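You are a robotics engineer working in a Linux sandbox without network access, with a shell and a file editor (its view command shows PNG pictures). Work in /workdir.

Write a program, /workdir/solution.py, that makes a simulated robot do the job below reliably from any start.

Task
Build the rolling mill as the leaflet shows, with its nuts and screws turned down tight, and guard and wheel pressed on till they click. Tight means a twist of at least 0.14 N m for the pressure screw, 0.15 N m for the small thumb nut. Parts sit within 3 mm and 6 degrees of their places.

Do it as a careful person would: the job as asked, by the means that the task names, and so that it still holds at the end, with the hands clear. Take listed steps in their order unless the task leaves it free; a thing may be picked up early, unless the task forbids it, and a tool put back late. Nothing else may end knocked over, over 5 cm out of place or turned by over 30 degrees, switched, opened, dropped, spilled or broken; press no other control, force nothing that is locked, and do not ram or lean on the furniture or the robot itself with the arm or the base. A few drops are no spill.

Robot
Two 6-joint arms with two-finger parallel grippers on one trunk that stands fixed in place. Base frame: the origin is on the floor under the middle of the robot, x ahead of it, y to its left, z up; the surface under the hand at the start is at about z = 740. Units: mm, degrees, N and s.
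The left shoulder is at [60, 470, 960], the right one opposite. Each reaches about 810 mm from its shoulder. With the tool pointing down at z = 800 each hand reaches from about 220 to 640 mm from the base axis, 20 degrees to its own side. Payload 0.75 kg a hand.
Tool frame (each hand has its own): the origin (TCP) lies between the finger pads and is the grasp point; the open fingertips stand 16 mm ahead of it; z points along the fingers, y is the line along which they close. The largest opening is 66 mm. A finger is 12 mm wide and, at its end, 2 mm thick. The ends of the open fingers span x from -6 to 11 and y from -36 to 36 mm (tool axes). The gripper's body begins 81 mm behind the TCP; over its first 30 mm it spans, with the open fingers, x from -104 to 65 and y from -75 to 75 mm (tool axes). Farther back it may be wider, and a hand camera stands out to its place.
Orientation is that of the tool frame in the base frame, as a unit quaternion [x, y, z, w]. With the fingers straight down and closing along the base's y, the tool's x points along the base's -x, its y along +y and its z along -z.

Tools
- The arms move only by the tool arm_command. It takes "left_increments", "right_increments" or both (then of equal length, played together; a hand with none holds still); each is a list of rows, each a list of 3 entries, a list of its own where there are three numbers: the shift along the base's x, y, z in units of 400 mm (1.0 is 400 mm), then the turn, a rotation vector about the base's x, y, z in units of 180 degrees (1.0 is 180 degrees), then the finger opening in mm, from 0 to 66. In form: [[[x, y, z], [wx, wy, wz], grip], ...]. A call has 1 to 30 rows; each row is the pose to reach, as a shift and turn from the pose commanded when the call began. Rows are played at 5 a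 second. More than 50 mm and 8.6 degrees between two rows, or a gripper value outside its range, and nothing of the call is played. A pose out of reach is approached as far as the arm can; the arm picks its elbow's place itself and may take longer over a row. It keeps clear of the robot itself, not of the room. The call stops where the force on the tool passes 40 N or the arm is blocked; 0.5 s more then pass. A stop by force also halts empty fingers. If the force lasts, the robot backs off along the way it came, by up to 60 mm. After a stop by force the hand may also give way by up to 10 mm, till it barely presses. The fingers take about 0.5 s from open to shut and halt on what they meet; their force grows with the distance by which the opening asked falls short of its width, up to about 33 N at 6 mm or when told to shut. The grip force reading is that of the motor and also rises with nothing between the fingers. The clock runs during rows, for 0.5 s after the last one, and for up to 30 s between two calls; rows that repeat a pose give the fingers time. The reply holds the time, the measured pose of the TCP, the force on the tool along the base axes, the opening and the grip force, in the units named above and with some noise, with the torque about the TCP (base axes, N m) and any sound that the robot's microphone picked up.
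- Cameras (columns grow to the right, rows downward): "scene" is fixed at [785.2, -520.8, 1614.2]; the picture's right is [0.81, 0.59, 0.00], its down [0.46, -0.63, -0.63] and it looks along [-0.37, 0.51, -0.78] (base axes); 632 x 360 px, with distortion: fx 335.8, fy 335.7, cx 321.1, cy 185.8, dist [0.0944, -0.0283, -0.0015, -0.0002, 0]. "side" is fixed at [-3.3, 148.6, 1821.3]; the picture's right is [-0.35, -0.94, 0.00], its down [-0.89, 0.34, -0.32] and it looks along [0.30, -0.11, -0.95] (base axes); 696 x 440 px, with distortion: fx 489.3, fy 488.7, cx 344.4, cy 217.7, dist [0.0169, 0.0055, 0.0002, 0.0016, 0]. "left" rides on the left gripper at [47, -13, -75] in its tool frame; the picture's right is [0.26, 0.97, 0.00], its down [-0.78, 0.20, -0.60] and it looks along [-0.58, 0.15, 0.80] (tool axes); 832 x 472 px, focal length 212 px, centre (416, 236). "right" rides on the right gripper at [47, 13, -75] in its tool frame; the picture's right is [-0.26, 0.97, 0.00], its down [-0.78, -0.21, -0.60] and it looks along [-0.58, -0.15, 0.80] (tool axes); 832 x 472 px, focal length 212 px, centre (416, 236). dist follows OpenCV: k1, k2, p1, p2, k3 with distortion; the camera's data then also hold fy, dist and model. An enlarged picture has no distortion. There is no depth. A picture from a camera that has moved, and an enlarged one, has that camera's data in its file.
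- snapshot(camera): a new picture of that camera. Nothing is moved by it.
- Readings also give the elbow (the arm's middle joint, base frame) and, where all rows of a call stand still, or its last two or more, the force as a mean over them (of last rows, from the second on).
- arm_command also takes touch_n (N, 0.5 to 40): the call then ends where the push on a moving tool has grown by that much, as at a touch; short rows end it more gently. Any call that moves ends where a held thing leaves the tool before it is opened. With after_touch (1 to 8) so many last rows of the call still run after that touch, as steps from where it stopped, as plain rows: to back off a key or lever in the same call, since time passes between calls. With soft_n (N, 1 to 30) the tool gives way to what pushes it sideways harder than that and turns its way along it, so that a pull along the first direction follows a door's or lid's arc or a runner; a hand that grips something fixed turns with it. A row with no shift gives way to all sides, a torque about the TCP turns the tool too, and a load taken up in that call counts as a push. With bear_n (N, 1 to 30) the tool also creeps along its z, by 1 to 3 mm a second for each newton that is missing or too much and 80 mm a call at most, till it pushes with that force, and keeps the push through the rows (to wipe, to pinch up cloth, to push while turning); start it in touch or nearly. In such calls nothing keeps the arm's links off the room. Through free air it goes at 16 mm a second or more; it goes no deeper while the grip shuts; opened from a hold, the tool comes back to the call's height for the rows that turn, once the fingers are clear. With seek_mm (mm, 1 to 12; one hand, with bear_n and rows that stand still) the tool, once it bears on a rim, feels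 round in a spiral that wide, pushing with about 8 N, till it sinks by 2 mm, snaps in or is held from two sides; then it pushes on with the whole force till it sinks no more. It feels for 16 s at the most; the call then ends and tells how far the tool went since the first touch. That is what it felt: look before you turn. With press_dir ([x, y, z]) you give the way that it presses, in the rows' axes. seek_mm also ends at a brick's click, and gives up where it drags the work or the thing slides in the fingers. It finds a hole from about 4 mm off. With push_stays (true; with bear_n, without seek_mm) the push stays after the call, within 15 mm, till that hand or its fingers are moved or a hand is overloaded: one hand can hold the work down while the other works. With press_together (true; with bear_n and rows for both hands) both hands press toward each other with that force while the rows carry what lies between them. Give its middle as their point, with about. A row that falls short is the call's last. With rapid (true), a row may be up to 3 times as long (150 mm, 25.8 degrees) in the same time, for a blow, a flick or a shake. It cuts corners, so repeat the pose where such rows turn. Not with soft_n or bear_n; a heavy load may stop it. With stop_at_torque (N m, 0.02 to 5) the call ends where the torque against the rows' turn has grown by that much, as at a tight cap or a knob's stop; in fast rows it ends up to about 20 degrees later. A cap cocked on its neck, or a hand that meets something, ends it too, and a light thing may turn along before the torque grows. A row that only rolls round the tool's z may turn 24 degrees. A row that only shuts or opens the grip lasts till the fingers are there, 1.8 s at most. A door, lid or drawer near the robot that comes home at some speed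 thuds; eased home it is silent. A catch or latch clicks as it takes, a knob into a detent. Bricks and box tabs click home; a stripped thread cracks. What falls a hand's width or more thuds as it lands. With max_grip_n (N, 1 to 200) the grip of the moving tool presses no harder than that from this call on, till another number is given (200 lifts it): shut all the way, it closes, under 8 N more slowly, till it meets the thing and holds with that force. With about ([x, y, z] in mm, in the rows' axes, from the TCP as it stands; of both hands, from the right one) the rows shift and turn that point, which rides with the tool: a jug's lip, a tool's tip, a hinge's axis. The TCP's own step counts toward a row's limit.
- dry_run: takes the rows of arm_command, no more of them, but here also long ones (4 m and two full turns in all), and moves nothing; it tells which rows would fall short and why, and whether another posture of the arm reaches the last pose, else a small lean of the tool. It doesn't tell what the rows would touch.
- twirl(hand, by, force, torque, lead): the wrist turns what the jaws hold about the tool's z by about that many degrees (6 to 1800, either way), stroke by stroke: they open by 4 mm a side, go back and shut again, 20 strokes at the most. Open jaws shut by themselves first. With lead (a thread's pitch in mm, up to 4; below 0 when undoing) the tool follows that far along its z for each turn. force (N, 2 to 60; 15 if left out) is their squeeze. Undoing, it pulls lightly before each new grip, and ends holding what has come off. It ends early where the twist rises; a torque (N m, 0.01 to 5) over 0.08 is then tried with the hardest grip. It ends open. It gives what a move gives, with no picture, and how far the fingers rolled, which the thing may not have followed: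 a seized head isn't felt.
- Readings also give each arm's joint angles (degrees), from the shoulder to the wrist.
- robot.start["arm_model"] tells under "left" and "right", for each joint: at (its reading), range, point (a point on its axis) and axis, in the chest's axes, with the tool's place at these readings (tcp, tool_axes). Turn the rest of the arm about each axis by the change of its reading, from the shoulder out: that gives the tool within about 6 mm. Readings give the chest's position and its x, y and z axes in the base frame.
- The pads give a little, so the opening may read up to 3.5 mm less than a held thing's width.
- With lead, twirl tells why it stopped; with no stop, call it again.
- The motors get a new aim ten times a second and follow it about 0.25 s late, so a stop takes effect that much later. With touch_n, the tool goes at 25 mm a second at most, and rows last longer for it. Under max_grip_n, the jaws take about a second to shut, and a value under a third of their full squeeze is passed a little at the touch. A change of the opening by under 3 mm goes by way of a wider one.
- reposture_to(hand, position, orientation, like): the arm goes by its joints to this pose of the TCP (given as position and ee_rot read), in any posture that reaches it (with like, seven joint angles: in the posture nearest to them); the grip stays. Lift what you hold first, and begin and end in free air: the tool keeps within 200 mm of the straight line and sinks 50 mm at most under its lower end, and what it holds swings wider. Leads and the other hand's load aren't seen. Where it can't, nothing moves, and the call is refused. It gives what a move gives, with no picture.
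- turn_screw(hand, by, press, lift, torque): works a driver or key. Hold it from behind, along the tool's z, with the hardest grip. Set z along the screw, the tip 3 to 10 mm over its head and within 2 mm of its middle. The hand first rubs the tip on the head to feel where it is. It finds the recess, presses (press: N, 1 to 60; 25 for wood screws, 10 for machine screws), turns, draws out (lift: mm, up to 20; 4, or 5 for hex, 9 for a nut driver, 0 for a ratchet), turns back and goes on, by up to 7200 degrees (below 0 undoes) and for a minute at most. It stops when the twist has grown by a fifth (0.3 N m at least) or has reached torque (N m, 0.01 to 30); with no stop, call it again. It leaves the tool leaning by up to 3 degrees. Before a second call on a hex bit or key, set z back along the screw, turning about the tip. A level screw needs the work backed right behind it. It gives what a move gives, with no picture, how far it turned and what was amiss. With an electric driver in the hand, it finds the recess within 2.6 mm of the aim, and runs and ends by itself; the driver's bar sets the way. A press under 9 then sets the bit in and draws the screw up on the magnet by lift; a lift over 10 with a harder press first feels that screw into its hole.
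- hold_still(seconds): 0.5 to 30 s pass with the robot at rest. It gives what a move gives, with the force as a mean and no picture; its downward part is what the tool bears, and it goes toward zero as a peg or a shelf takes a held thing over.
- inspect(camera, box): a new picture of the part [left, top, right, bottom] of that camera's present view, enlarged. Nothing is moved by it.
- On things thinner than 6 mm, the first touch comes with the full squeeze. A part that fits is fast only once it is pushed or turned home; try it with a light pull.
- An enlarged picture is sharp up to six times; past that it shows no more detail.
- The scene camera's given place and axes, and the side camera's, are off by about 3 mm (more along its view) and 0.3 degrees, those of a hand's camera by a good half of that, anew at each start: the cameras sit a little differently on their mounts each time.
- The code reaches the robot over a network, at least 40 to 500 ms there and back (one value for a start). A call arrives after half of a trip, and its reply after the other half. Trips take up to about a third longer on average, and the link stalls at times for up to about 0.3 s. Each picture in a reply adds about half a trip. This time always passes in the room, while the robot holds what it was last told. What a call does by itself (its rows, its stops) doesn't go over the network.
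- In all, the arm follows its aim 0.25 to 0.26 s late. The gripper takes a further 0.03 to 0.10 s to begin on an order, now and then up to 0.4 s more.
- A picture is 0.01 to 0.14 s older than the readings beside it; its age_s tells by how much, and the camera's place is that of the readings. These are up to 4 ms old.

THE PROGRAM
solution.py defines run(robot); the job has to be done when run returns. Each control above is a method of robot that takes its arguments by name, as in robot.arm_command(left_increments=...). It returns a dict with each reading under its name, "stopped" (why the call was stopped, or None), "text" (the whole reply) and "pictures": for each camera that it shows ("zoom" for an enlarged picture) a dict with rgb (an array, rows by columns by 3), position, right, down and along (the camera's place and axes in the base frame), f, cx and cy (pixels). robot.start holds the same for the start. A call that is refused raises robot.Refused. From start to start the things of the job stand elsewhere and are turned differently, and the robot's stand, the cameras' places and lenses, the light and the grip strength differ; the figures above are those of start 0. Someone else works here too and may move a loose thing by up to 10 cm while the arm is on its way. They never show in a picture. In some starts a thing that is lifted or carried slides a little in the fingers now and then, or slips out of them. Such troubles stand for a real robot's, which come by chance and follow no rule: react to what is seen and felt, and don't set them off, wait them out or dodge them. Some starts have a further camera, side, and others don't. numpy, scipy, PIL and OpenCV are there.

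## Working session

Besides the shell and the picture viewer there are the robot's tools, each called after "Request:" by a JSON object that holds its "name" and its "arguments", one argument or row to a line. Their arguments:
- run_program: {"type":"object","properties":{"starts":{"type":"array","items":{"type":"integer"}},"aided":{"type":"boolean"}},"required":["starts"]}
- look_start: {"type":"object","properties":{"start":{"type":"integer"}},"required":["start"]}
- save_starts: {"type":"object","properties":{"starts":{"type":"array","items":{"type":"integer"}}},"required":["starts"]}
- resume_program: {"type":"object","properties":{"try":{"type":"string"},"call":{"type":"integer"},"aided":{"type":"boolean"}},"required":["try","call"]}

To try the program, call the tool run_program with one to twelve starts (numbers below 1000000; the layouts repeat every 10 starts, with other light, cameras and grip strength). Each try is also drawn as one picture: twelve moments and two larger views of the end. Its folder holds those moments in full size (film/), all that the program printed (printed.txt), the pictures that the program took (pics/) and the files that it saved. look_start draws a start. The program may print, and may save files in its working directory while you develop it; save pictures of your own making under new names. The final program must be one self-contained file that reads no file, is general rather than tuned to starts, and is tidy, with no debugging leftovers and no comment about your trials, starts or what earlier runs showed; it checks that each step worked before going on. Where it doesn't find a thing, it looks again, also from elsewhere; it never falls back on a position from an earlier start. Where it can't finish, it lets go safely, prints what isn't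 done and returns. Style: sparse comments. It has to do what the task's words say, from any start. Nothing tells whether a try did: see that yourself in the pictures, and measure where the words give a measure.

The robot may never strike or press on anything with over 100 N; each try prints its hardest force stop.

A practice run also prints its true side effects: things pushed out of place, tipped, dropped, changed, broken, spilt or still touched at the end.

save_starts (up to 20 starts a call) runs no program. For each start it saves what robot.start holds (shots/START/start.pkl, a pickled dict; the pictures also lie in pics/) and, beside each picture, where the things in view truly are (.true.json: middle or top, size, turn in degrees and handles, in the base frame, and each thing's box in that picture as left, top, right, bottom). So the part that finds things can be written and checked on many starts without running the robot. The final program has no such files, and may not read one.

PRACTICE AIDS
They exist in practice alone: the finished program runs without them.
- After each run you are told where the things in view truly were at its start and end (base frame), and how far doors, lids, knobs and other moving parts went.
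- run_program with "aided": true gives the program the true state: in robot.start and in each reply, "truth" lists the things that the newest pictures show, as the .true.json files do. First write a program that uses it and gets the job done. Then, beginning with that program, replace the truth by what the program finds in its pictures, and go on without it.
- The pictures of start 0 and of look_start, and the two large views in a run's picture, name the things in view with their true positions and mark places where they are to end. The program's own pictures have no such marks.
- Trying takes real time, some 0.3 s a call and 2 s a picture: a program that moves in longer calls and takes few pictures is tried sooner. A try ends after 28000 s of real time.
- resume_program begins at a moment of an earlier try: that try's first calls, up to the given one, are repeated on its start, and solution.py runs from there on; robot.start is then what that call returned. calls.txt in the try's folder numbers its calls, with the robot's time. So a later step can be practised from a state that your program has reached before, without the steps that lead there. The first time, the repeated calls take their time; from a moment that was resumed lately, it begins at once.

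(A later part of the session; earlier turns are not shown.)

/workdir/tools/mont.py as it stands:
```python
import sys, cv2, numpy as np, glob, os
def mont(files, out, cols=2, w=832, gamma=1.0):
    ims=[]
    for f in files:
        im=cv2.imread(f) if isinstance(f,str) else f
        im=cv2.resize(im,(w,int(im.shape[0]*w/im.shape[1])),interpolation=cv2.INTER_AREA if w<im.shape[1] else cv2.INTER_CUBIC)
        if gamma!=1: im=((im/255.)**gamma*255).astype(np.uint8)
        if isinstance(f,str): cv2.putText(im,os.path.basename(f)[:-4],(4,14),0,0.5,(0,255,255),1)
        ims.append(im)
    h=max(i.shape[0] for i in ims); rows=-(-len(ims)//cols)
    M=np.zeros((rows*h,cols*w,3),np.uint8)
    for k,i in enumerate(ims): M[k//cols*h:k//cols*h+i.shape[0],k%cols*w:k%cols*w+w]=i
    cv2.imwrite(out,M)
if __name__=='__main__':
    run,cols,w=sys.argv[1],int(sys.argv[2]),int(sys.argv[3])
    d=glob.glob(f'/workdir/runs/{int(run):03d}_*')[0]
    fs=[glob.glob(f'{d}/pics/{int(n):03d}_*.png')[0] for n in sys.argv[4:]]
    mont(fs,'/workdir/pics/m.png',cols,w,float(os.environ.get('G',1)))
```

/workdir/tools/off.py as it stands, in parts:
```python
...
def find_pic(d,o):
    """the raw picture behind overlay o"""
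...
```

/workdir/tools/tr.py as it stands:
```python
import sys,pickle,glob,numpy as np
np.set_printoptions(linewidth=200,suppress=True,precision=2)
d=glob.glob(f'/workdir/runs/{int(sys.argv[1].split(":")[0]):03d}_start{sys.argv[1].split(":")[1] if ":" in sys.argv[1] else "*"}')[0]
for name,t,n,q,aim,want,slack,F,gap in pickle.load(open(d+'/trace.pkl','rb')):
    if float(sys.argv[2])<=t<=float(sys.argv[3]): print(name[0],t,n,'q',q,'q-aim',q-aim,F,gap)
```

```bash
cd /workdir; for s in 73 78; do echo "== $s"; W=150 tools/T 47 $s; done; echo == 74; W=110 tools/T 47 74 | head -70
```

```text
== 73
129:haul 150.54 stay [631.57] (([101.36]), ([396., -11.]), 99, ['feed table', 'pressure screw', 'nut', 'nut'], [[[-0.8, 0.0, -0.6], [45.5, 31.0, 78.0]
250:STOP right 329.50 row 3 : the force on the tool passed its limit at 40 N (the readings are from after the stop) [-22.8 -10.9 0.9]
251:STOP left 329.50 row 3 : the force on the tool passed its limit at 40 N (the readings are from after the stop) [-23.2 12.1 0.3]
253:STOP right 330.60 row 3 : the force on the tool passed its limit at 40 N (the readings are from after the stop) [-25.8 -12.9 2.9]
254:STOP left 330.60 row 3 : the force on the tool passed its limit at 40 N (the readings are from after the stop) [-26.9 16.8 4.1]
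256:STOP right 331.80 row 3 : the force on the tool passed its limit at 40 N (the readings are from after the stop) [-23.4 -12.9 2. ]
257:STOP left 331.80 row 3 : the force on the tool passed its limit at 40 N (the readings are from after the stop) [-25.2 14.7 3. ]
259:STOP right 333.10 row 4 : the force on the tool passed its limit at 40 N (the readings are from after the stop) [-20.5 -9.2 1.7]
260:STOP left 333.10 row 4 : the force on the tool passed its limit at 40 N (the readings are from after the stop) [-20.9 11.4 2.1]
262:STOP right 334.30 row 4 : the force on the tool passed its limit at 40 N (the readings are from after the stop) [-25.5 -14.8 3.7]
263:STOP left 334.30 row 4 : the force on the tool passed its limit at 40 N (the readings are from after the stop) [-26.1 16.3 4.5]
265:STOP right 335.60 row 4 : the force on the tool passed its limit at 40 N (the readings are from after the stop) [-23.9 -12.9 4.5]
266:STOP left 335.60 row 4 : the force on the tool passed its limit at 40 N (the readings are from after the stop) [-24.9 15.6 5.3]
272:haul 76.45 stay [90.45] None
<310:0@396> 321:TROUBLE there is no grasp for the half bearing 
<387:1@496> <443:2@548> <482:3@591> <516:4@633> 528:STOP left 651.80 row 5 : the force on the tool passed its limit at 40 N (the readings are from after the stop) [ 5. -2.8 -0.9]
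529:TROUBLE the left arm met something on its way 
<577:5@715> <618:6@772> <652:7@806> <691:8@850> <726:9@893> 769:SOUND 944.70 heard: snap
<771:10@950> <811:11@987> <868:12@1063> 882:STOP right 1084.60 row 8 : the held thing left the tool [12.1 6. 0.4]
883:TROUBLE the right arm met something on its way 
884:lost nut [ 457.07 -275.06 911.61]
<975:13@1274> <1041:14@1437> <1100:15@1586> <1181:16@1767> <1236:17@1907> 1252:STOP right 1932.80 row 12 : the held thing left the tool [12.9 4.5 4.2]
1253:TROUBLE the right arm met something on its way 
1254:lost pressure screw [ 676.67 -235.5 915.93]
1292:TROUBLE there is no way to bring a pressure screw to its place 
1296:TROUBLE there is no way to bring a pressure screw to its place 
1299:TROUBLE there is no way to bring a pressure screw to its place 
1302:TROUBLE there is no way to bring a pressure screw to its place 
1305:TROUBLE there is no way to bring a pressure screw to its place 
1309:TROUBLE there is no way to bring a pressure screw to its place 
1313:TROUBLE there is no way to bring a pressure screw to its place 
1314:FAILED 18 pressure screw there is no way to bring a pressure screw to its place
1329:STOP right 2040.30 row 8 : the held thing left the tool [13.4 2.2 5.4]
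1330:TROUBLE the right arm met something on its way 
1331:lost wheel [ 614.45 -357.15 978.14]
1347:TROUBLE there is no way to bring a wheel to its place 
1351:TROUBLE there is no way to bring a wheel to its place 
1355:TROUBLE there is no way to bring a wheel to its place 
1359:TROUBLE there is no way to bring a wheel to its place 
1365:TROUBLE there is no way to bring a wheel to its place 
1369:TROUBLE there is no way to bring a wheel to its place 
1373:TROUBLE there is no way to bring a wheel to its place 
1374:FAILED 19 wheel there is no way to bring a wheel to its place

== 78
133:haul 87.72 stay [356.06] (([47.12]), ([374., 77.]), -91, ['feed table', 'half bearing', 'half bearing', 'nut'], [[[0.0, 0.6, -0.8], [-45.5, -31.0,
268:haul 35.29 stay [49.29] None
<318:0@494> <352:1@537> <401:2@595> <437:3@651> <474:4@711> <513:5@758> 532:TROUBLE the fingers have missed the half bearing 
537:lost half bearing [444.44 365.12 752.44]
<575:6@836> <627:7@894> <699:8@1009> <735:9@1063> 812:SOUND 1185.80 heard: snap
815:SOUND 1188.10 heard: pop
828:SOUND 1208.20 heard: snap
<831:10@1211> <873:11@1262> <941:12@1363> 1005:STOP left 1548.30 row 4 : the force on the tool passed its limit at 40 N (the readings are from after the stop) [ 0.9 -1.9 3.3]
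1006:STOP left 1549.60 row 3 : the force on the tool passed its limit at 40 N (the readings are from after the stop) [ 5.9 -7.7 4.8]
1007:STOP left 1550.90 row 3 : the force on the tool passed its limit at 40 N (the readings are from after the stop) [ 0.3 -0.1 4. ]
1008:STOP left 1554.70 row 3 : the force on the tool passed its limit at 40 N (the readings are from after the stop) [ 2.6 -5.4 4.1]
1010:STOP left 1556.30 row 3 : the force on the tool passed its limit at 40 N (the readings are from after the stop) [ 4. -4.4 5.8]
1015:STOP left 1586.60 row 2 : the held thing left the tool [-6.4 7.6 -2.4]
1019:STOP left 1602.10 row 12 : the force on the tool passed its limit at 40 N (the readings are from after the stop) [-5.2 6.9 -0.8]
1020:TROUBLE the nut does not get tight 
1025:TROUBLE the frame is not where it was 
1033:TROUBLE the frame is not where it was 
1040:TROUBLE the frame is not where it was 
1046:TROUBLE the frame is not where it was 
1053:TROUBLE the frame is not where it was 
1059:TROUBLE the frame is not where it was 
1069:TROUBLE the frame is not where it was 
1070:FAILED 13 nut the frame is not where it was
1077:EXC File "solution.py", line 2583, in recover | scene.find_frame(max(free, key=lambda arm: arm is scene.busy), [scene.frame[:2, 3], *FRAME_SPOTS]

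== 74
197:haul 84.29 stay [497.73] (([35.56]), ([374., -77.]), -124, ['pressure screw', 'double bearing', 'double be
217:lost double bearing [311.04 25.58 758.77]
218:TROUBLE the double bearing is not where it was 
231:haul 77.29 stay [497.73] (([35.56]), ([374., -77.]), -124, ['double bearing', 'double bearing', 'nut', 'nu
328:haul 21.28 stay [35.28] None
<367:0@505> <405:1@553> 465:UNSEAT long roller
466:TROUBLE the long roller is not in its place 
471:lost long roller [368.8 -82.23 815.18]
472:TROUBLE the long roller is not where it was 
778:STOP left 998.00 row 4 : the force on the tool passed its limit at 40 N (the readings are from after the s
779:TROUBLE the left arm met something on its way 
<856:2@1092> 987:TROUBLE the double bearing does not go in 
1001:lost pressure screw [ 486.76 -208.1 778.81]
1042:SOUND 1314.00 heard: thud
<1104:3@1380> <1135:4@1431> <1175:5@1479> <1215:6@1537> <1251:7@1584> <1283:8@1633> <1321:9@1676> 1385:SOUND 1773.60 heard: snap
<1388:10@1780> <1422:11@1819> <1463:12@1858> 1468:lost pressure screw [ 494.87 -228.09 774.61]
<1515:13@1986> <1582:14@2138> <1634:15@2273> <1748:16@2464> <1803:17@2637> 1989:lost pressure screw [477.66 -14.98 904.54]
1990:TROUBLE the pressure screw is not where it was 
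2313:lost pressure screw [489. -48.28 905.68]
2314:TROUBLE the pressure screw is not where it was 
2551:lost pressure screw [494.95 -49.9 903.83]
2552:TROUBLE the pressure screw is not where it was 
2796:lost pressure screw [483.37 -26.8 904.92]
2797:TROUBLE the pressure screw is not where it was 
3035:lost pressure screw [444.96 25.53 906.92]
3036:TROUBLE the pressure screw is not where it was 
3293:lost pressure screw [490.57 -28.97 904.6 ]
3294:TROUBLE the pressure screw is not where it was 
3542:lost pressure screw [490.15 -28.24 904.47]
3543:TROUBLE the pressure screw is not where it was 
3791:lost pressure screw [477.09 29.65 908.12]
3792:TROUBLE the pressure screw is not where it was 
3793:FAILED 18 pressure screw the pressure screw is not where it was
3863:SOUND 5471.30 heard: snap
<3866:19@5476> 
```

```bash
cd /workdir; echo 73; W=170 G='creep\|righted\|home\|spot\|rec ' tools/P 47 73 872 892; echo ...;  W=170 G='creep\|righted\|home\|rec ' tools/P 47 73 1237 1300; echo ...; W=170 G='creep\|righted\|home\|spot\|rec ' tools/P 47 73 1315 1333; grep "^pick right" runs/047_start73/log.txt | cut -c1-110 | head -30
```

```text
73
 [o136]pick right nut [454.75 -283.23 756.72] cost 0.00 1.01 0.21 tilt 7.44 open 34.30 22.30 askew 0 lead 77.46
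 gap 21.90 [-9.5 -5.5 2.5]
STOP right 1084.60 stopped in row 8 (right hand): the held thing left the tool; the commanded pose is now the measured one [12.1 6. 0.4]
TROUBLE the right arm met something on its way 
lost nut [457.07 -275.06 911.61]
 settle [1.02 -2.16 -0.09 2.27 0.84 15.03] [0.84 -1.85 0.01 0.58 0.42 15.23] 1087.60
route nut 2.34 right seat 1090.20
 examine nut 0.77 [0.8 0.93 0. 1.] [-0.63 -0.49 -1.12 2.19 -0.64 -1.38]
...
route pressure screw 1.97 right seat 1773.50
 settle [-0.3 0.01 0.1 -2.75 -2.84 3.01] [-0.05 -0.22 0.16 0.51 0.68 1.2] 1918.70
 examine pressure screw 0.59 [0.73 0.65 0. 1.] [0.07 -0.41 0.02 4.48 -0.04 -5.76]
 [o195] spot grey [699.13 -85.29 750.] None
 spot grey [709.63 -115.87 750.] None
pick right pressure screw [680.25 -231.94 769.15] cost 0.21 1.18 0.67 tilt 29.64 open 41.40 29.40 askew 0 lead inf
 gap 28.20 [-12.8 -5.5 2.5]
STOP right 1932.80 stopped in row 12 (right hand): the held thing left the tool; the commanded pose is now the measured one [12.9 4.5 4.2]
TROUBLE the right arm met something on its way 
lost pressure screw [676.67 -235.5 915.93]
 settle [0.96 -1.43 -0.56 3.18 1.03 15.63] [0.24 -0.08 -0.18 0.41 0.03 1.9] 1935.80
 spot grey [693.98 -93.14 750.] None
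 spot grey [826.91 -120.36 750.] None
 spot grey [831.74 -156.41 750.] ('pressure screw', (0.40132710885313944), ([813.42, -162.81, 772.15]))
 spot grey [893.97 -14.82 750.] None
 spot dark [810.91 -163.23 750.] None
 spot grey [713.88 -26.74 750.] None
 spot grey [808.63 -130.41 750.] ('pressure screw', (0.4211933062188229), ([804.97, -170.07, 775.82]))
 spot grey [781.54 -121.11 750.] None
 spot grey [863.26 -132.65 750.] None
 spot dark [813.78 -161.52 750.] None
 spot red [784.55 -65.97 750.] None
 spot grey [838.03 -69.87 750.] None
 spot grey [837.64 -169.15 750.] ('pressure screw', (0.49351823227509445), ([814.66, -163.34, 768.6]))
 spot grey [334.91 -479.05 750.] None
 hunt pressure screw [[762.6669150141342, -245.4974396494898, 906.0], [806.6669150141342, -281.4974396494898, 918.0], [806.6669150141342, -165.4974396494898, 758.0]] [(0.
rummage pressure screw 0.11 [0.12 0.92 0.92] [[0.19 0.94 -0.28 -270.33] [0.3 -0.33 -0.89 -292.48] [-0.93 0.08 -0.35 179.67]]
 [o196] [o197] [o198] examine pressure screw 0.57 [0.65 0.77 0. 1.] [-0.11 -0.23 0.95 3.53 0.74 -4.74]
 [o199]TROUBLE there is no way to bring a pressure screw to its place 
 examine pressure screw 0.56 [0.64 0.75 0. 1.] [-0.11 0.01 0.94 -0.08 0.04 0.36]
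 [o200]TROUBLE there is no way to bring a pressure screw to its place 
 examine pressure screw 0.60 [0.68 0.77 0. 1.] [0.15 -0.03 3.05 0.15 -0.02 -0.33]
 [o201]TROUBLE there is no way to bring a pressure screw to its place 
 examine pressure screw 0.59 [0.65 0.81 0. 1.] [-0.13 -0.12 -0.34 -0.1 0.29 0.21]
...
SAVED failed18 clock 2006.10 call 1374
route wheel 5.59 right seat 2009.20
 examine wheel 0.75 [0.76 0.98 0. 1.] [0.29 1.9 0.12 -1.1 -0.36 1.65]
 [o206]pick right wheel [616.08 -357.21 796.36] cost 1.35 3.49 0.80 tilt 21.00 open 24.20 12.20 askew 0 lead 76.72
 gap 11.70 [-6.8 -0.7 1.7]
STOP right 2040.30 stopped in row 8 (right hand): the held thing left the tool; the commanded pose is now the measured one [13.4 2.2 5.4]
TROUBLE the right arm met something on its way 
lost wheel [614.45 -357.15 978.14]
 settle [0. 0.11 0.01 -0.5 -0.2 -1.71] [0. 0.23 0.01 -0.8 -0.21 -1.81] 2042.50
pick right nut [390.75 -84.16 745.57] cost 0.00 1.12 0.00 tilt 9.03 open 34.30 22.30 askew 0 lead 88.60
pick right nut [ 465.25 -131.37 750.11] cost 0.01 1.12 0.00 tilt 13.20 open 34.30 22.30 askew 0 lead 95.84
pick right feed table [ 548.62 -247.21 781.48] cost 0.07 2.47 6.22 tilt 20.00 open 55.80 43.80 askew 0 lead in
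pick right guard [ 783.54 -373.02 789.19] cost 1.04 2.19 0.78 tilt 49.97 open 61.00 49.00 askew 0 lead 209.04
pick right yoke [ 458.15 -383.94 763.03] cost 0.14 2.07 0.34 tilt 29.42 open 32.00 20 askew 0 lead 36.05
pick right yoke [ 632.63 -445.21 747.52] cost 3.51 2.43 1.09 tilt 9.13 open 32.00 20 askew 0 lead 58.18
pick right nut [ 454.75 -283.23 756.72] cost 0.00 1.01 0.21 tilt 7.44 open 34.30 22.30 askew 0 lead 77.46
pick right nut [ 537.96 -327.33 756.64] cost 0.00 1.01 1.32 tilt 7.51 open 34.30 22.30 askew 0 lead 90.55
pick right nut [ 452.9 -282.83 760.67] cost 0.07 1.09 0.67 tilt 14.62 open 34.30 22.30 askew 0 lead 75.64
pick right nut [ 497.16 -498.58 747.68] cost 0.00 1.01 0.08 tilt 8.41 open 34.30 22.30 askew 0 lead 94.01
pick right nut [ 438.83 -161.46 757.02] cost 0.00 1.01 0.08 tilt 7.45 open 34.30 22.30 askew 0 lead 95.38
pick right pressure screw [ 680.25 -231.94 769.15] cost 0.21 1.18 0.67 tilt 29.64 open 41.40 29.40 askew 0 lea
pick right wheel [ 616.08 -357.21 796.36] cost 1.35 3.49 0.80 tilt 21.00 open 24.20 12.20 askew 0 lead 76.72
```

```bash
cd /workdir; echo 78; W=190 G='creep\|righted\|spot\|rec ' tools/P 47 78 942 1045
```

```text
78
route nut 1.10 left seat 1363.10
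 examine nut 0.84 [0.84 0.99 0. 1.] [-0.64 0.19 1.7 1.35 -0.51 1.57]
 [o141]pick left nut [487.47 497.74 744.3] cost 0.01 1.01 0.08 tilt 7.29 open 34.30 22.30 askew 0 lead 96.00
 gap 21.80 [-4.8 -0.4 4.1]
 held nut 0.84 0.73 [0.11 -0.88 0.01 0.84 -0.25 0.28] 21.80 [6.79 -0.29 18.69]
 [o142] frame 0.81 0.07 [-0.09 0.01 -0.32 -1.03 0.26 0.5]
 [o143] [o144] engage nut (0, 0) depth 6.50 early 0.00
 within nut in 2.90 short 10.10 < 8.90 aside 2.55 [1.77 -1.81 10.1] [1.6 -2.5 9.1] False
 within nut in 8.60 short 4.40 < 8.90 aside 0.46 [0.44 0.15 4.4] [2.8 -1.5 4.4] False
 held nut 0.86 0.73 [-0.15 2. 0.04 0.56 -0.04 -0.78] 21.60 [7.61 -0.31 17.87]
 [o145] within nut in 7.92 short 5.08 < 8.90 aside 0.71 [-0.38 0.61 5.08] [2.8 -1.5 4.4] False
 within nut in 7.92 short 5.08 < 11.00 aside 0.85 [-0.48 0.71 5.08] [2.5 -4.2 2.3] False
 frame 0.78 0.11 [0.07 0.01 -0.32 1.56 3.76 -6.46]
 [o146] [o147] [o148]gauge nut [0.23 0.22 0.23 0.21 0.19] 1.00 [-0.5 -0.02 0.25 -0. -0.01 -2.32] ray 19.20
 frame 0.68 0.22 [0.9 0.22 -0.41 -2.99 -5.77 -2.37]
 [o149] [o150] [o151]gauge nut [0.68 0.68 0.68 0.37 0.37] 1.00 [1.91 -2.56 -0.04 -0.45 -0.33 5.79] ray 32.78
 stroke 4.8 turns 0.9 1442.80 q7 -164.12 gap 21.60 F [-16.6 22.4 -1.] T 0.07 off [1.65 2.19 4.6] lag -0.88
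 home [-0.32 0.83 -4.73]
 stroke 3.8 turns 1.8 1454.30 q7 -164.32 gap 21.60 F [0.2 1.6 -2.2] T 0.00 off [1.46 2.17 3.99] lag -0.68
 home [1.74 -0.66 4.55]
 home [-0.29 2.55 -5.29]
 home [2.54 -1.43 3.44]
 stroke 2.8 turns 2.7 1468.10 q7 -164.46 gap 21.60 F [-18.4 24. -5.8] T 0.08 off [2.29 1.81 3.] lag -0.54
 home [-0.28 -0.94 3.72]
 home [0.18 0.28 -2.18]
 home [-0.01 0.38 -2.08]
 stroke 1.8 turns 3.7 1482.70 q7 -164.56 gap 21.60 F [14.2 -16.2 6.] T -0.02 off [1.75 2.11 2.16] lag -0.44
 home [-1.7 -0.43 -5.18]
 stroke 0.8 turns 4.6 1493.50 q7 -164.83 gap 21.60 F [-12.9 15.9 -4.9] T 0.12 off [1.03 2.76 1.59] lag -0.17
 home [-1.14 -0.39 -3.16]
 stroke 0.0 turns 5.5 1504.60 q7 -164.61 gap 21.60 F [2.8 -3. 1.1] T 0.03 off [0.53 2.75 -0.96] lag -0.39
 home [-2.58 0.25 -1.89]
STOP left 1515.80 stopped in row 11 (left hand): the torque grew by the amount asked; the commanded pose is now the measured one [4. -4.5 1.8]
 stroke 0.0 turns 6.2 1515.80 q7 -76.03 gap 22.00 F [4. -4.5 1.8] T -0.12 off [-1.11 0.45 0.55] lag 0.00
 settle [-0.05 0.08 0.61 -0.21 -0.09 -0.03] [0.1 0.04 0.26 -0. 0. -0.69] 1518.00
STOP left 1548.30 stopped in row 4 (left hand): the force on the tool passed its limit at 40 N (the readings are from after the stop); the commanded pose is now the measured one [0.9 -1.9 3.
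STOP left 1549.60 stopped in row 3 (left hand): the force on the tool passed its limit at 40 N (the readings are from after the stop); the commanded pose is now the measured one [5.9 -7.7 4.
STOP left 1550.90 stopped in row 3 (left hand): the force on the tool passed its limit at 40 N (the readings are from after the stop); the commanded pose is now the measured one [0.3 -0.1 4.
STOP left 1554.70 stopped in row 3 (left hand): the force on the tool passed its limit at 40 N (the readings are from after the stop); the commanded pose is now the measured one [2.6 -5.4 4.
 twists [0.23 0.13 0.12 0.14 0.29 0.2 0.1 0.12 0.15 0.05 0.17 0.18 0.29 0.17 -0.16 -0.09 0.06 0.08 -0.02]
STOP left 1556.30 stopped in row 3 (left hand): the force on the tool passed its limit at 40 N (the readings are from after the stop); the commanded pose is now the measured one [4. -4.4 5.8
 stroke 0.0 turns 6.7 1556.30 q7 -15.73 gap 0.00 F [4. -4.4 5.8] T -0.03 off [-14.84 4.37 6.07] lag 0.00
 settle [0.43 1.25 -0.17 -14.82 -6.6 1.17] [0.36 1.16 -0.19 -14.92 -6.6 1.08] 1558.50
 home [-0.74 0.68 -9.44]
 home [0.91 -1.36 2.29]
STOP left 1586.60 stopped in row 2 (left hand): the held thing left the tool; the commanded pose is now the measured one [-6.4 7.6 -2.4]
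 twists [0.12 0.05 0.17 0.25 0.14 0.17 0.2 0.04 0.11 -0.05 0.12 0.2 -0. 0.01 -0.01 -0.01 -0.01]
 stroke 0.0 turns 7.6 1596.70 q7 -163.47 gap 0.00 F [18.1 -20.1 4.7] T 0.00 off [3.72 -1.57 13.25] lag -1.53
 settle [1.95 -0.7 0.54 2.49 -2.05 13.98] [0.38 0.02 -0.23 -0.09 -1.3 -2.05] 1598.90
STOP left 1602.10 stopped in row 12 (left hand): the force on the tool passed its limit at 40 N (the readings are from after the stop); the commanded pose is now the measured one [-5.2 6.9 -
TROUBLE the nut does not get tight 
 settle [-0.73 -0.56 -0.21 -0.16 -0.59 11.82] [-0.15 0.02 -0.03 -1.35 0.75 6.35] 1609.90
 frame 0.34 0.18 [0.12 0.04 -2.86 -4.22 -3.85 0.95]
 [o152] [o153]TROUBLE the frame is not where it was 
find [0.18, 0.0, 0.21, 0.2, 0.14, 0.26, 0.24]
find [0.0, 0.08, 0.35, 0.3, 0.18, 0.15, 0.26]
find [0.38, 0.23, 0.39, 0.22, 0.42, 0.27, 0.21]
 frame 0.15 0.16 [-0.22 0.37 -0.3 0.21 -1.49 -1.6]
 [o154] [o155]TROUBLE the frame is not where it was 
find [0.13, 0.0, 0.0, 0.0, 0.09, 0.13, 0.18]
find [0.44, 0.28, 0.42, 0.42, 0.4, 0.38, 0.32]
 frame 0.30 0.08 [0.04 0.07 -0.02 2.53 -0.19 1.32]
 [o156] [o157]TROUBLE the frame is not where it was 
find [0.41, 0.24, 0.12, 0.06, 0.1, 0.05, 0.27]
 frame 0.09 0.22 [0.32 -0.35 -2.92 3.2 1.37 -0.15]
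 [o158] [o159]
```

```bash
cd /workdir; echo 74; W=150 G='creep\|righted\|spot\|rec \|home' tools/P 47 74 1804 2010 | head -120
```

```text
74
 hunt pressure screw [[502.04587368207325, -55.17680881359388, 902.0], [486.04587368207325, 52.82319118640612, 918.0], [474.04587368207325, 0.82319118
rummage pressure screw 0.52 [0.53 0.98 0.4] [[0.51 0.34 -0.79 -86.14] [-0.69 -0.4 -0.61 72.02] [-0.52 0.85 0.03 163.71]]
 [o272] [o273] [o274] [o275] [o276]route pressure screw 2.88 left seat 2920.80
 examine pressure screw 0.05 [0.47 0.12 0. 0.28] [-3.64 -0.9 -0.22 -74.03 -94.23 3.41]
 [o277]lost pressure screw [477.66 -14.98 904.54]
TROUBLE the pressure screw is not where it was 
```

```bash
cd /workdir; W=160 G='creep\|righted\|spot\|rec \|home\|within\|engage' tools/P 47 74 985 1106 | head -60; grep -n "pressure screw" runs/047_start74/log.txt | grep -v "spot\|rec " | head -24 | cut -c1-170; python3 tools/tr.py 47:78 1515 1612 | cut -c1-150 | awk 'NR%2==1' | head -50
```

```text
 held double bearing 0.76 0.86 [0.07 -0.02 0.06 -0.02 -0.02 0.03] 24.70 [18.78 -1.08 28.42]
 [o114]TROUBLE the double bearing does not go in 
 held double bearing 0.76 0.85 [-0.29 -4.86 -0.01 -0.06 -0.05 1.66] 24.70 [17.32 -1.05 30.18]
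 [o115]set down double bearing [0.12 0.11 -0.33 1.07 -0.15 -0.35] [8.4 5.9 9.5]
 examine double bearing 0.77 [0.78 0.98 0. 1.] [-0.2 -0.26 0.17 0.18 -0.39 -0.01]
 [o116]route double bearing 2.03 right seat 1262.00
 examine double bearing 0.59 [0.73 0.65 0. 1.] [-0.43 -0.09 0.12 -0.18 -0.63 0.01]
 [o117] examine pressure screw 0.07 [0.35 0.69 0.4 0.32] [5.82 -11.72 -8.44 10.38 -46.1 5.32]
 [o118]lost pressure screw [486.76 -208.1 778.81]
pick right double bearing [496.61 -256.85 765.32] cost 0.04 0.86 1.18 tilt 0.32 open 37.00 25.00 askew 0 lead inf
 gap 24.70 [5.2 3.2 7.7]
 held double bearing 0.77 0.78 [-0.37 -0.18 0.35 -0.12 -0.83 -0.71] 24.70 [-9.81 -0.79 34.56]
 [o119] frame 0.75 0.38 [-0.09 -0.23 0.2 0.82 -1.81 0.04]
 [o120] [o121] held double bearing 0.85 0.66 [0.03 -0.09 -0.34 -0.05 0.02 0.07] 24.70 [-9.89 -0.79 34.63]
 [o122] held double bearing 0.75 0.71 [-0.52 -0.98 -0.31 -0.02 0.26 -0.79] 24.70 [-10.19 -0.38 33.83]
 [o123] frame 0.73 0.38 [0.02 -0.32 0.17 0.73 -1.46 -0.59]
 [o124] [o125]SOUND 1314.00 heard: thud
 held double bearing 0.87 0.65 [0.1 -0.16 0.01 -0.19 -0.11 0.24] 24.70 [-10.43 -0.52 34.08]
 [o126] held double bearing 0.85 0.73 [-0.08 -1.32 -0.27 0.04 0.15 -1.21] 24.70 [-10.77 -0.35 32.85]
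 [o127] frame 0.74 0.38 [-0.03 -0.32 0.23 0.71 -1.63 -0.56]
 [o128] [o129] held double bearing 0.86 0.74 [0.57 -11.78 0.09 -1.31 -0.14 -3.38] 24.70 [-15.45 -0.65 28.97]
 [o130] held double bearing 0.87 0.69 [0.01 -0.15 -0.02 0.01 0.01 -0.04] 24.70 [-15.48 -0.64 28.91]
 [o131] frame 0.79 0.37 [0.02 -0.35 0.21 0.99 -1.48 -0.46]
 [o132] [o133] held double bearing 0.85 0.62 [0.2 -0.31 -0.07 -0.08 -0.08 -0.02] 24.70 [-15.65 -0.77 28.87]
 [o134] held double bearing 0.84 0.72 [-0.36 -0.87 0.08 -0.01 0.09 -0.49] 24.70 [-15.91 -0.59 28.31]
 [o135] frame 0.80 0.38 [0.06 -0.31 0.22 0.94 -1.21 -0.24]
 [o136] [o137] held double bearing 0.83 0.61 [0.03 -0. -0.12 0.03 -0. -0.03] 24.70 [-15.88 -0.59 28.28]
 [o138] frame 0.75 0.51 [-0. -0.61 0.26 1.28 -2.02 0.2]
 [o139] [o140] [o141]gauge double bearing [0.83 0.83 0.43 0.42 0.43 0.44 0.43] 0.54 [0.36 -0.01 0.16 0.44 -0.16 -0.2] ray 31.25
DONE 3 double bearing 1380.90
route double bearing 1.16 right seat 1380.90
 examine double bearing 0.88 [0.89 0.98 0. 1.] [0. -0.08 -0.21 -0.39 0.04 0.53]
197:haul 84.29 stay [497.73] (array([35.56]), array([374., -77.]), -124, ['pressure screw', 'double bearing', 'double bearing', 'nut', 'nut'], [[[0.8, 0.0, -0.6], [-45.5,
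198: examine pressure screw 0.69 [0.77 0.81 0. 1. ] [-0.31 0.55 -1.35 -0.36 1.18 -5.07]
202:pick right pressure screw [ 423.57 -135.7 769.91] cost 0.00 1.03 0.00 tilt 9.68 open 41.40 29.40 askew 0 lead inf
209: held pressure screw 0.81 0.78 [-0.81 -0.14 0.16 0.06 -0.83 0.5 ] 28.10 [13.55 -0.14 57.27]
214:set down pressure screw [ 0.22 -0.46 0.53 0.92 1.08 -0.2 ] [ 3.2 1.9 10.2]
215: examine pressure screw 0.66 [0.78 0.72 0. 1. ] [-0.49 0.87 -0.79 -0.4 0.74 0.15]
999: examine pressure screw 0.07 [0.35 0.69 0.4 0.32] [ 5.82 -11.72 -8.44 10.38 -46.1 5.32]
1001:lost pressure screw [ 486.76 -208.1 778.81]
1288: examine pressure screw 0.58 [0.77 0.56 0. 1. ] [-0.04 -0.17 -1.27 1.01 0.11 2.6 ]
1468:lost pressure screw [ 494.87 -228.09 774.61]
1749:route pressure screw 1.14 right seat 2464.50
1750: examine pressure screw 0.70 [0.77 0.83 0. 1. ] [ 0.4 -0.17 -0.39 -1.52 -0.6 -1.11]
1754:pick right pressure screw [ 425.03 -205.36 778.17] cost 0.03 1.03 0.08 tilt 10.19 open 41.40 29.40 askew 0 lead inf
1763: held pressure screw 0.74 0.79 [-0.62 0.31 0.09 0.47 -0.87 -0.79] 28.10 [14.62 -0.51 54.35]
1768: engage pressure screw (0, 0) depth 9 early 0.00
1773: within pressure screw in 9.75 short 12.55 < 15.70 aside 1.04 [ 0.98 -0.2 12.55] [3.5 2.5 6.6] False
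1774: held pressure screw 0.76 0.67 [-0.21 1.07 0.05 0.68 0.14 -0.51] 28.10 [15.86 -0.25 53.73]
1776: within pressure screw in 9.37 short 12.93 < 15.70 aside 0.89 [-0.19 -0.88 12.93] [3.5 2.5 6.6] False
1777: within pressure screw in 12.89 short 9.41 < 12.50 aside 0.98 [ 0.76 -0.57 9.41] [ 3.8 3.9 14.4] False
1782:gauge pressure screw [0.34 0.38 0.75 0.75 0.75 0.75 0.52] 0.96 [ 0.03 -3.66 0.11 -0.42 -0.05 10.76] ray 14.55
1803:DONE 17 pressure screw 2637.80
1978: hunt pressure screw [[502.04587368207325, -55.17680881359388, 902.0], [486.04587368207325, 52.82319118640612, 918.0], [474.04587368207325, 0.8231911864061203, 918.0
1979:rummage pressure screw 0.52 [0.53 0.98 0.4 ] [[ 0.51 0.34 -0.79 -86.14] [ -0.69 -0.4 -0.61 72.02] [ -0.52 0.85 0.03 163.71]]
1985:route pressure screw 2.88 left seat 2920.80
l 1515.8 14 q [ 50.8   49.82  43.51   4.77  86.91 -76.03] q-aim [ 0.07  1.7   0.16  0.73 -0.61 88.93] [ 4.  -4.5  1.8] 22.0
l 1521.0 11 q [ 50.68  49.97  43.3    4.23  87.92 164.4 ] q-aim [ 0.04  1.83  0.05  0.04  0.2  -0.77] [-3.2  3.1 -2.4] 34.8
l 1523.9 5 q [ 50.48  49.79  43.43   4.02  87.63 158.77] q-aim [-0.16  1.66  0.18  0.03 -0.    0.94] [-4.   4.6 -0.7] 22.0
l 1527.4 5 q [ 50.55  49.75  43.45   3.8   87.57 144.34] q-aim [-0.08  1.62  0.2   0.13  0.21  0.51] [-13.   14.8  -1.1] 22.0
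l 1531.0 5 q [ 50.65  49.74  43.45   3.57  87.44 131.13] q-aim [0.01 1.6  0.21 0.03 0.44 1.3 ] [-7.5  7.2 -0.3] 21.8
l 1534.5 5 q [ 50.76  49.68  43.6    3.66  87.   116.64] q-aim [0.13 1.54 0.36 0.23 0.16 0.81] [ 13.9 -18.8   6.9] 22.0
l 1538.0 5 q [ 50.98  49.67  43.61   3.6   86.98 102.79] q-aim [0.35 1.53 0.36 0.22 0.31 0.96] [  4.8 -10.6   3.1] 21.6
l 1541.5 5 q [51.1  49.63 43.67  3.98 87.18 88.48] q-aim [0.46 1.5  0.42 0.63 0.71 0.65] [ 3.  -7.8  5.8] 20.5
l 1545.0 5 q [51.22 49.44 44.06  4.3  87.39 74.89] q-aim [0.59 1.31 0.82 0.89 1.11 1.06] [-12.8   9.1   2.7] 19.1
l 1548.3 5 q [51.33 49.33 44.25  4.41 88.08 62.27] q-aim [0.7  1.19 1.   0.85 1.98 2.44] [ 0.9 -1.9  3.3] 16.7
l 1550.9 7 q [51.42 49.35 44.02  4.57 88.71 58.47] q-aim [ 0.79  1.22  0.78  0.89  2.76 12.64] [ 0.3 -0.1  4. ] 12.1
l 1554.7 5 q [51.34 49.24 43.89  5.65 88.89 37.21] q-aim [0.71 1.11 0.64 1.7  3.07 5.38] [ 2.6 -5.4  4.1] 0.0
l 1557.5 1 q [ 52.13  49.03  43.93   7.31  90.37 -14.55] q-aim [ 1.34 -0.   -0.14  0.82  1.2   1.18] [-11.3   3.8   5.3] 31.2
l 1562.0 2 q [ 50.64  50.35  43.06   4.05  88.3  165.05] q-aim [ 0.01  0.95 -0.63 -0.17  0.59 -0.12] [-17.9  21.5  -2.7] 34.1
l 1564.4 1 q [ 50.62  50.25  42.98   4.26  88.41 165.03] q-aim [-0.01  3.56 -0.89  0.01  1.11 -0.1 ] [-2.6  2.2 -5.2] 22.0
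l 1567.9 5 q [ 50.64  49.87  43.73   3.89  87.16 151.22] q-aim [0.01 1.92 0.3  0.07 0.06 0.43] [-3.8  3.8 -0.7] 21.8
l 1571.4 5 q [ 50.55  49.73  43.95   3.62  87.1  137.58] q-aim [-0.09  1.78  0.51 -0.01  0.32  0.79] [-14.5  17.7  -3.2] 21.8
l 1575.0 5 q [ 50.3   49.68  44.06   3.3   86.9  123.33] q-aim [-0.34  1.73  0.62 -0.21  0.39  0.54] [-7.2 10.6  0.2] 21.3
l 1578.5 5 q [ 50.11  49.52  44.38   2.77  86.27 109.  ] q-aim [-0.52  1.57  0.94 -0.64 -0.07  0.21] [-13.5  20.8  -4. ] 19.8
l 1582.0 5 q [49.78 49.66 44.1   2.72 85.66 94.62] q-aim [-0.85  1.71  0.66 -0.66 -0.48 -0.17] [ 20.  -17.1   1.4] 17.2
l 1585.6 5 q [49.58 49.75 43.94  2.78 84.93 81.42] q-aim [-1.05  1.8   0.5  -0.61 -1.02  0.62] [ 9. -3. -2.] 14.1
l 1588.8 7 q [49.28 49.5  43.05  2.76 86.06 67.2 ] q-aim [-1.36  1.36 -0.2  -0.88 -0.29  0.37] [ 23.2 -16.4   1.1] 0.0
l 1592.3 5 q [49.22 49.51 41.99  3.41 86.83 53.09] q-aim [-1.42  1.37 -1.26 -0.33  0.83  0.26] [-4.7 16.  -5.2] 0.0
l 1596.7 9 q [  51.1    52.73   35.56    2.74   93.74 -163.47] q-aim [ 0.46  4.6  -7.69 -1.58  6.01  1.7 ] [ 18.1 -20.1   4.7] 0.0
l 1602.1 14 q [51.93 49.7  44.25  4.65 89.41 79.43] q-aim [  1.3    1.57   1.     0.46   1.69 -85.74] [-5.2  6.9 -0.8] 26.6
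l 1604.4 1 q [52.03 49.64 44.53  4.6  89.28 79.4 ] q-aim [ 0.1  -0.06  0.28 -0.04 -0.12 -0.03] [ 10.4 -13.2   4. ] 34.1
l 1609.0 8 q [ 51.97  44.42  36.54   4.63 101.48  79.31] q-aim [ 0.08  2.4  -1.51 -0.02  0.76 -0.2 ] [ 20.8 -25.    6.9] 34.1
```

View /workdir/runs/047_start74/film.png

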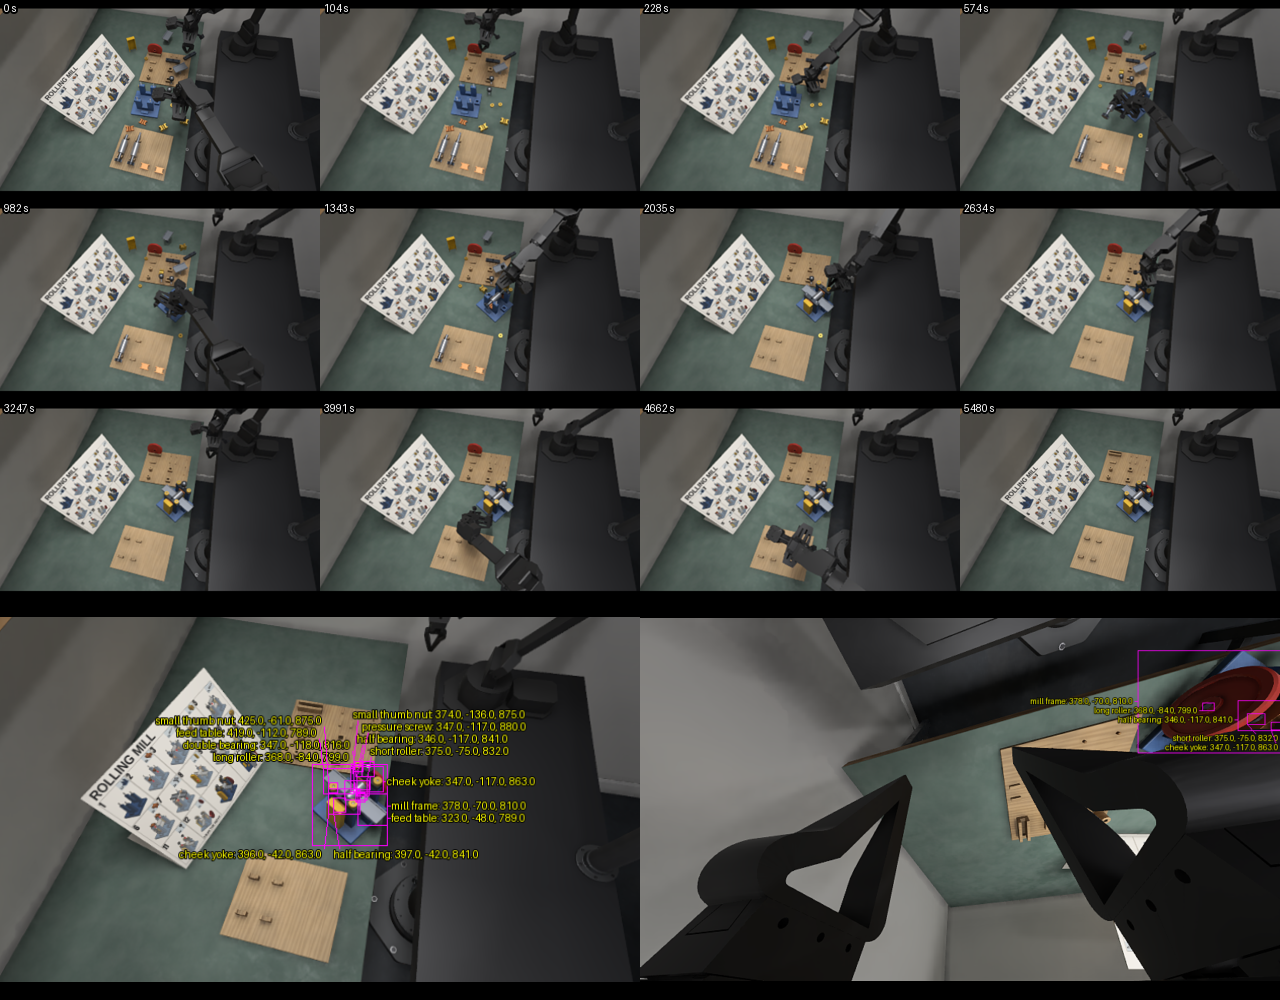

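```bash
cd /workdir; ls runs/047_start74/pics | wc -l; cd tools; python3 - <<'E'
from off import *
d='/workdir/runs/047_start74'
for o in (115,116,117,118,119,124,126): print(o,os.path.basename(find_pic(d,o)))
E
cd ..; sed -n '1286,1290p;1464,1469p' runs/047_start74/log.txt | cut -c1-150; grep -n "pressure screw" runs/047_start74/log.txt | grep "spot" | awk -F: '$1>1000 && $1<1470' | cut -c1-170 | head -5
```

```text
3666
115 924_zoom.png
116 932_zoom.png
117 935_zoom.png
118 936_zoom.png
119 950_zoom.png
124 968_right.png
126 974_zoom.png
 [o183]
 rec True [('pressu', 0.58), ('pressu', 0.4), ('pressu', 0.39), ('pressu', 0.25), ('pressu', 0.27)] [0.77 0.56 0. 1. ]
 examine pressure screw 0.58 [0.77 0.56 0. 1. ] [-0.04 -0.17 -1.27 1.01 0.11 2.6 ]
 [o184]
 rec True [('yoke', 0.46), ('yoke', 0.42), ('yoke', 0.41), ('yoke', 0.37), ('yoke', 0.34)] [0.8 0.99 0.39 0.8 ]
route nut 1.64 right seat 1858.60
 examine nut 0.89 [0.93 0.91 0. 1. ] [ 1.36 -0.29 0.52 -0.89 1.88 0.08]
 righted nut 27.10 36.70
 [o215]
lost pressure screw [ 494.87 -228.09 774.61]
 rec False [] 0
1005: spot grey [ 507.3 -214.8 750. ] ('pressure screw', np.float64(0.7345863646540601), array([ 494.79, -228.53, 775.72]))
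```

```bash
cd /workdir && ls src && wc -l src/*.py && grep -n "def " src/60_work.py
```

```text
00_head.py
10_shape.py
12_models.py
14_kinds.py
20_vision.py
25_finding.py
30_arm.py
35_terrain.py
40_scene.py
42_survey.py
50_plan.py
55_haul.py
60_work.py
90_run.py
dev.py
   102 src/00_head.py
   102 src/10_shape.py
   180 src/12_models.py
   102 src/14_kinds.py
   269 src/20_vision.py
   166 src/25_finding.py
   346 src/30_arm.py
    63 src/35_terrain.py
   162 src/40_scene.py
   266 src/42_survey.py
   199 src/50_plan.py
   116 src/55_haul.py
   582 src/60_work.py
    16 src/90_run.py
    57 src/dev.py
  2728 total
8:    def __init__(self, scene, arm, part, hold, width, lean):
14:    def pose(self):
18:    def held(self):
21:    def check(self):
25:    def measure(self):
71:    def __init__(self, load, seat, twin, early):
80:    def within(self, short, aside=np.inf):
87:    def engage(self, miss):
108:    def slip_on(self):
120:    def push_home(self, leeway):
133:    def withdraw(self):
141:    def __init__(self, robot):
147:    def standoff(self, arm, tool, terrain, distance=45):
155:    def approach(self, arm, part, onward):
180:    def pick(self, arm, part, onward):
205:    def let_go(self, arm, opening, back=35, way=None):
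210:    def set_down(self, load, pose):
236:    def hover(self, load, seat):
250:    def insert(self, load, seat):
268:    def sight_seated(self, arm, seat):
286:    def gauge(self, seat, most):
306:    def unseat(self, seat):
315:    def wind_down(self, seat):
327:        def say(what): log('  ', what, arm.reply['clock'], 'q7', arm.q[5], 'gap', arm.gap, 'F', arm.force, 'T', arm.torque[2], 'off', step_between(tool, arm.pose, AXLE)[3:], 'lag', (arm.want - arm.q)[5])  # DEV
348:    def tighten(self, arm, T):
360:    def confirm_down(self, seat):
365:    def press_on(self, seat):
392:    def fetch(self, seat):
416:    def make_room(self, part):
420:        def effort(*but):
434:    def clear_away(self, part, keep_clear, frame=None):
441:    def recover(self, keep=None):
461:    def put_aside(self, load):
477:    def persist(self, step, *details):
493:    def fallen_into(self, seat):
503:    def fit(self, seat):
515:    def popped(self):
519:    def bring_frame_near(self):
528:    def haul(self, haul):
554:    def slide(self, holds, end):
567:    def get_bearings(self):
577:    def leave(self):
```

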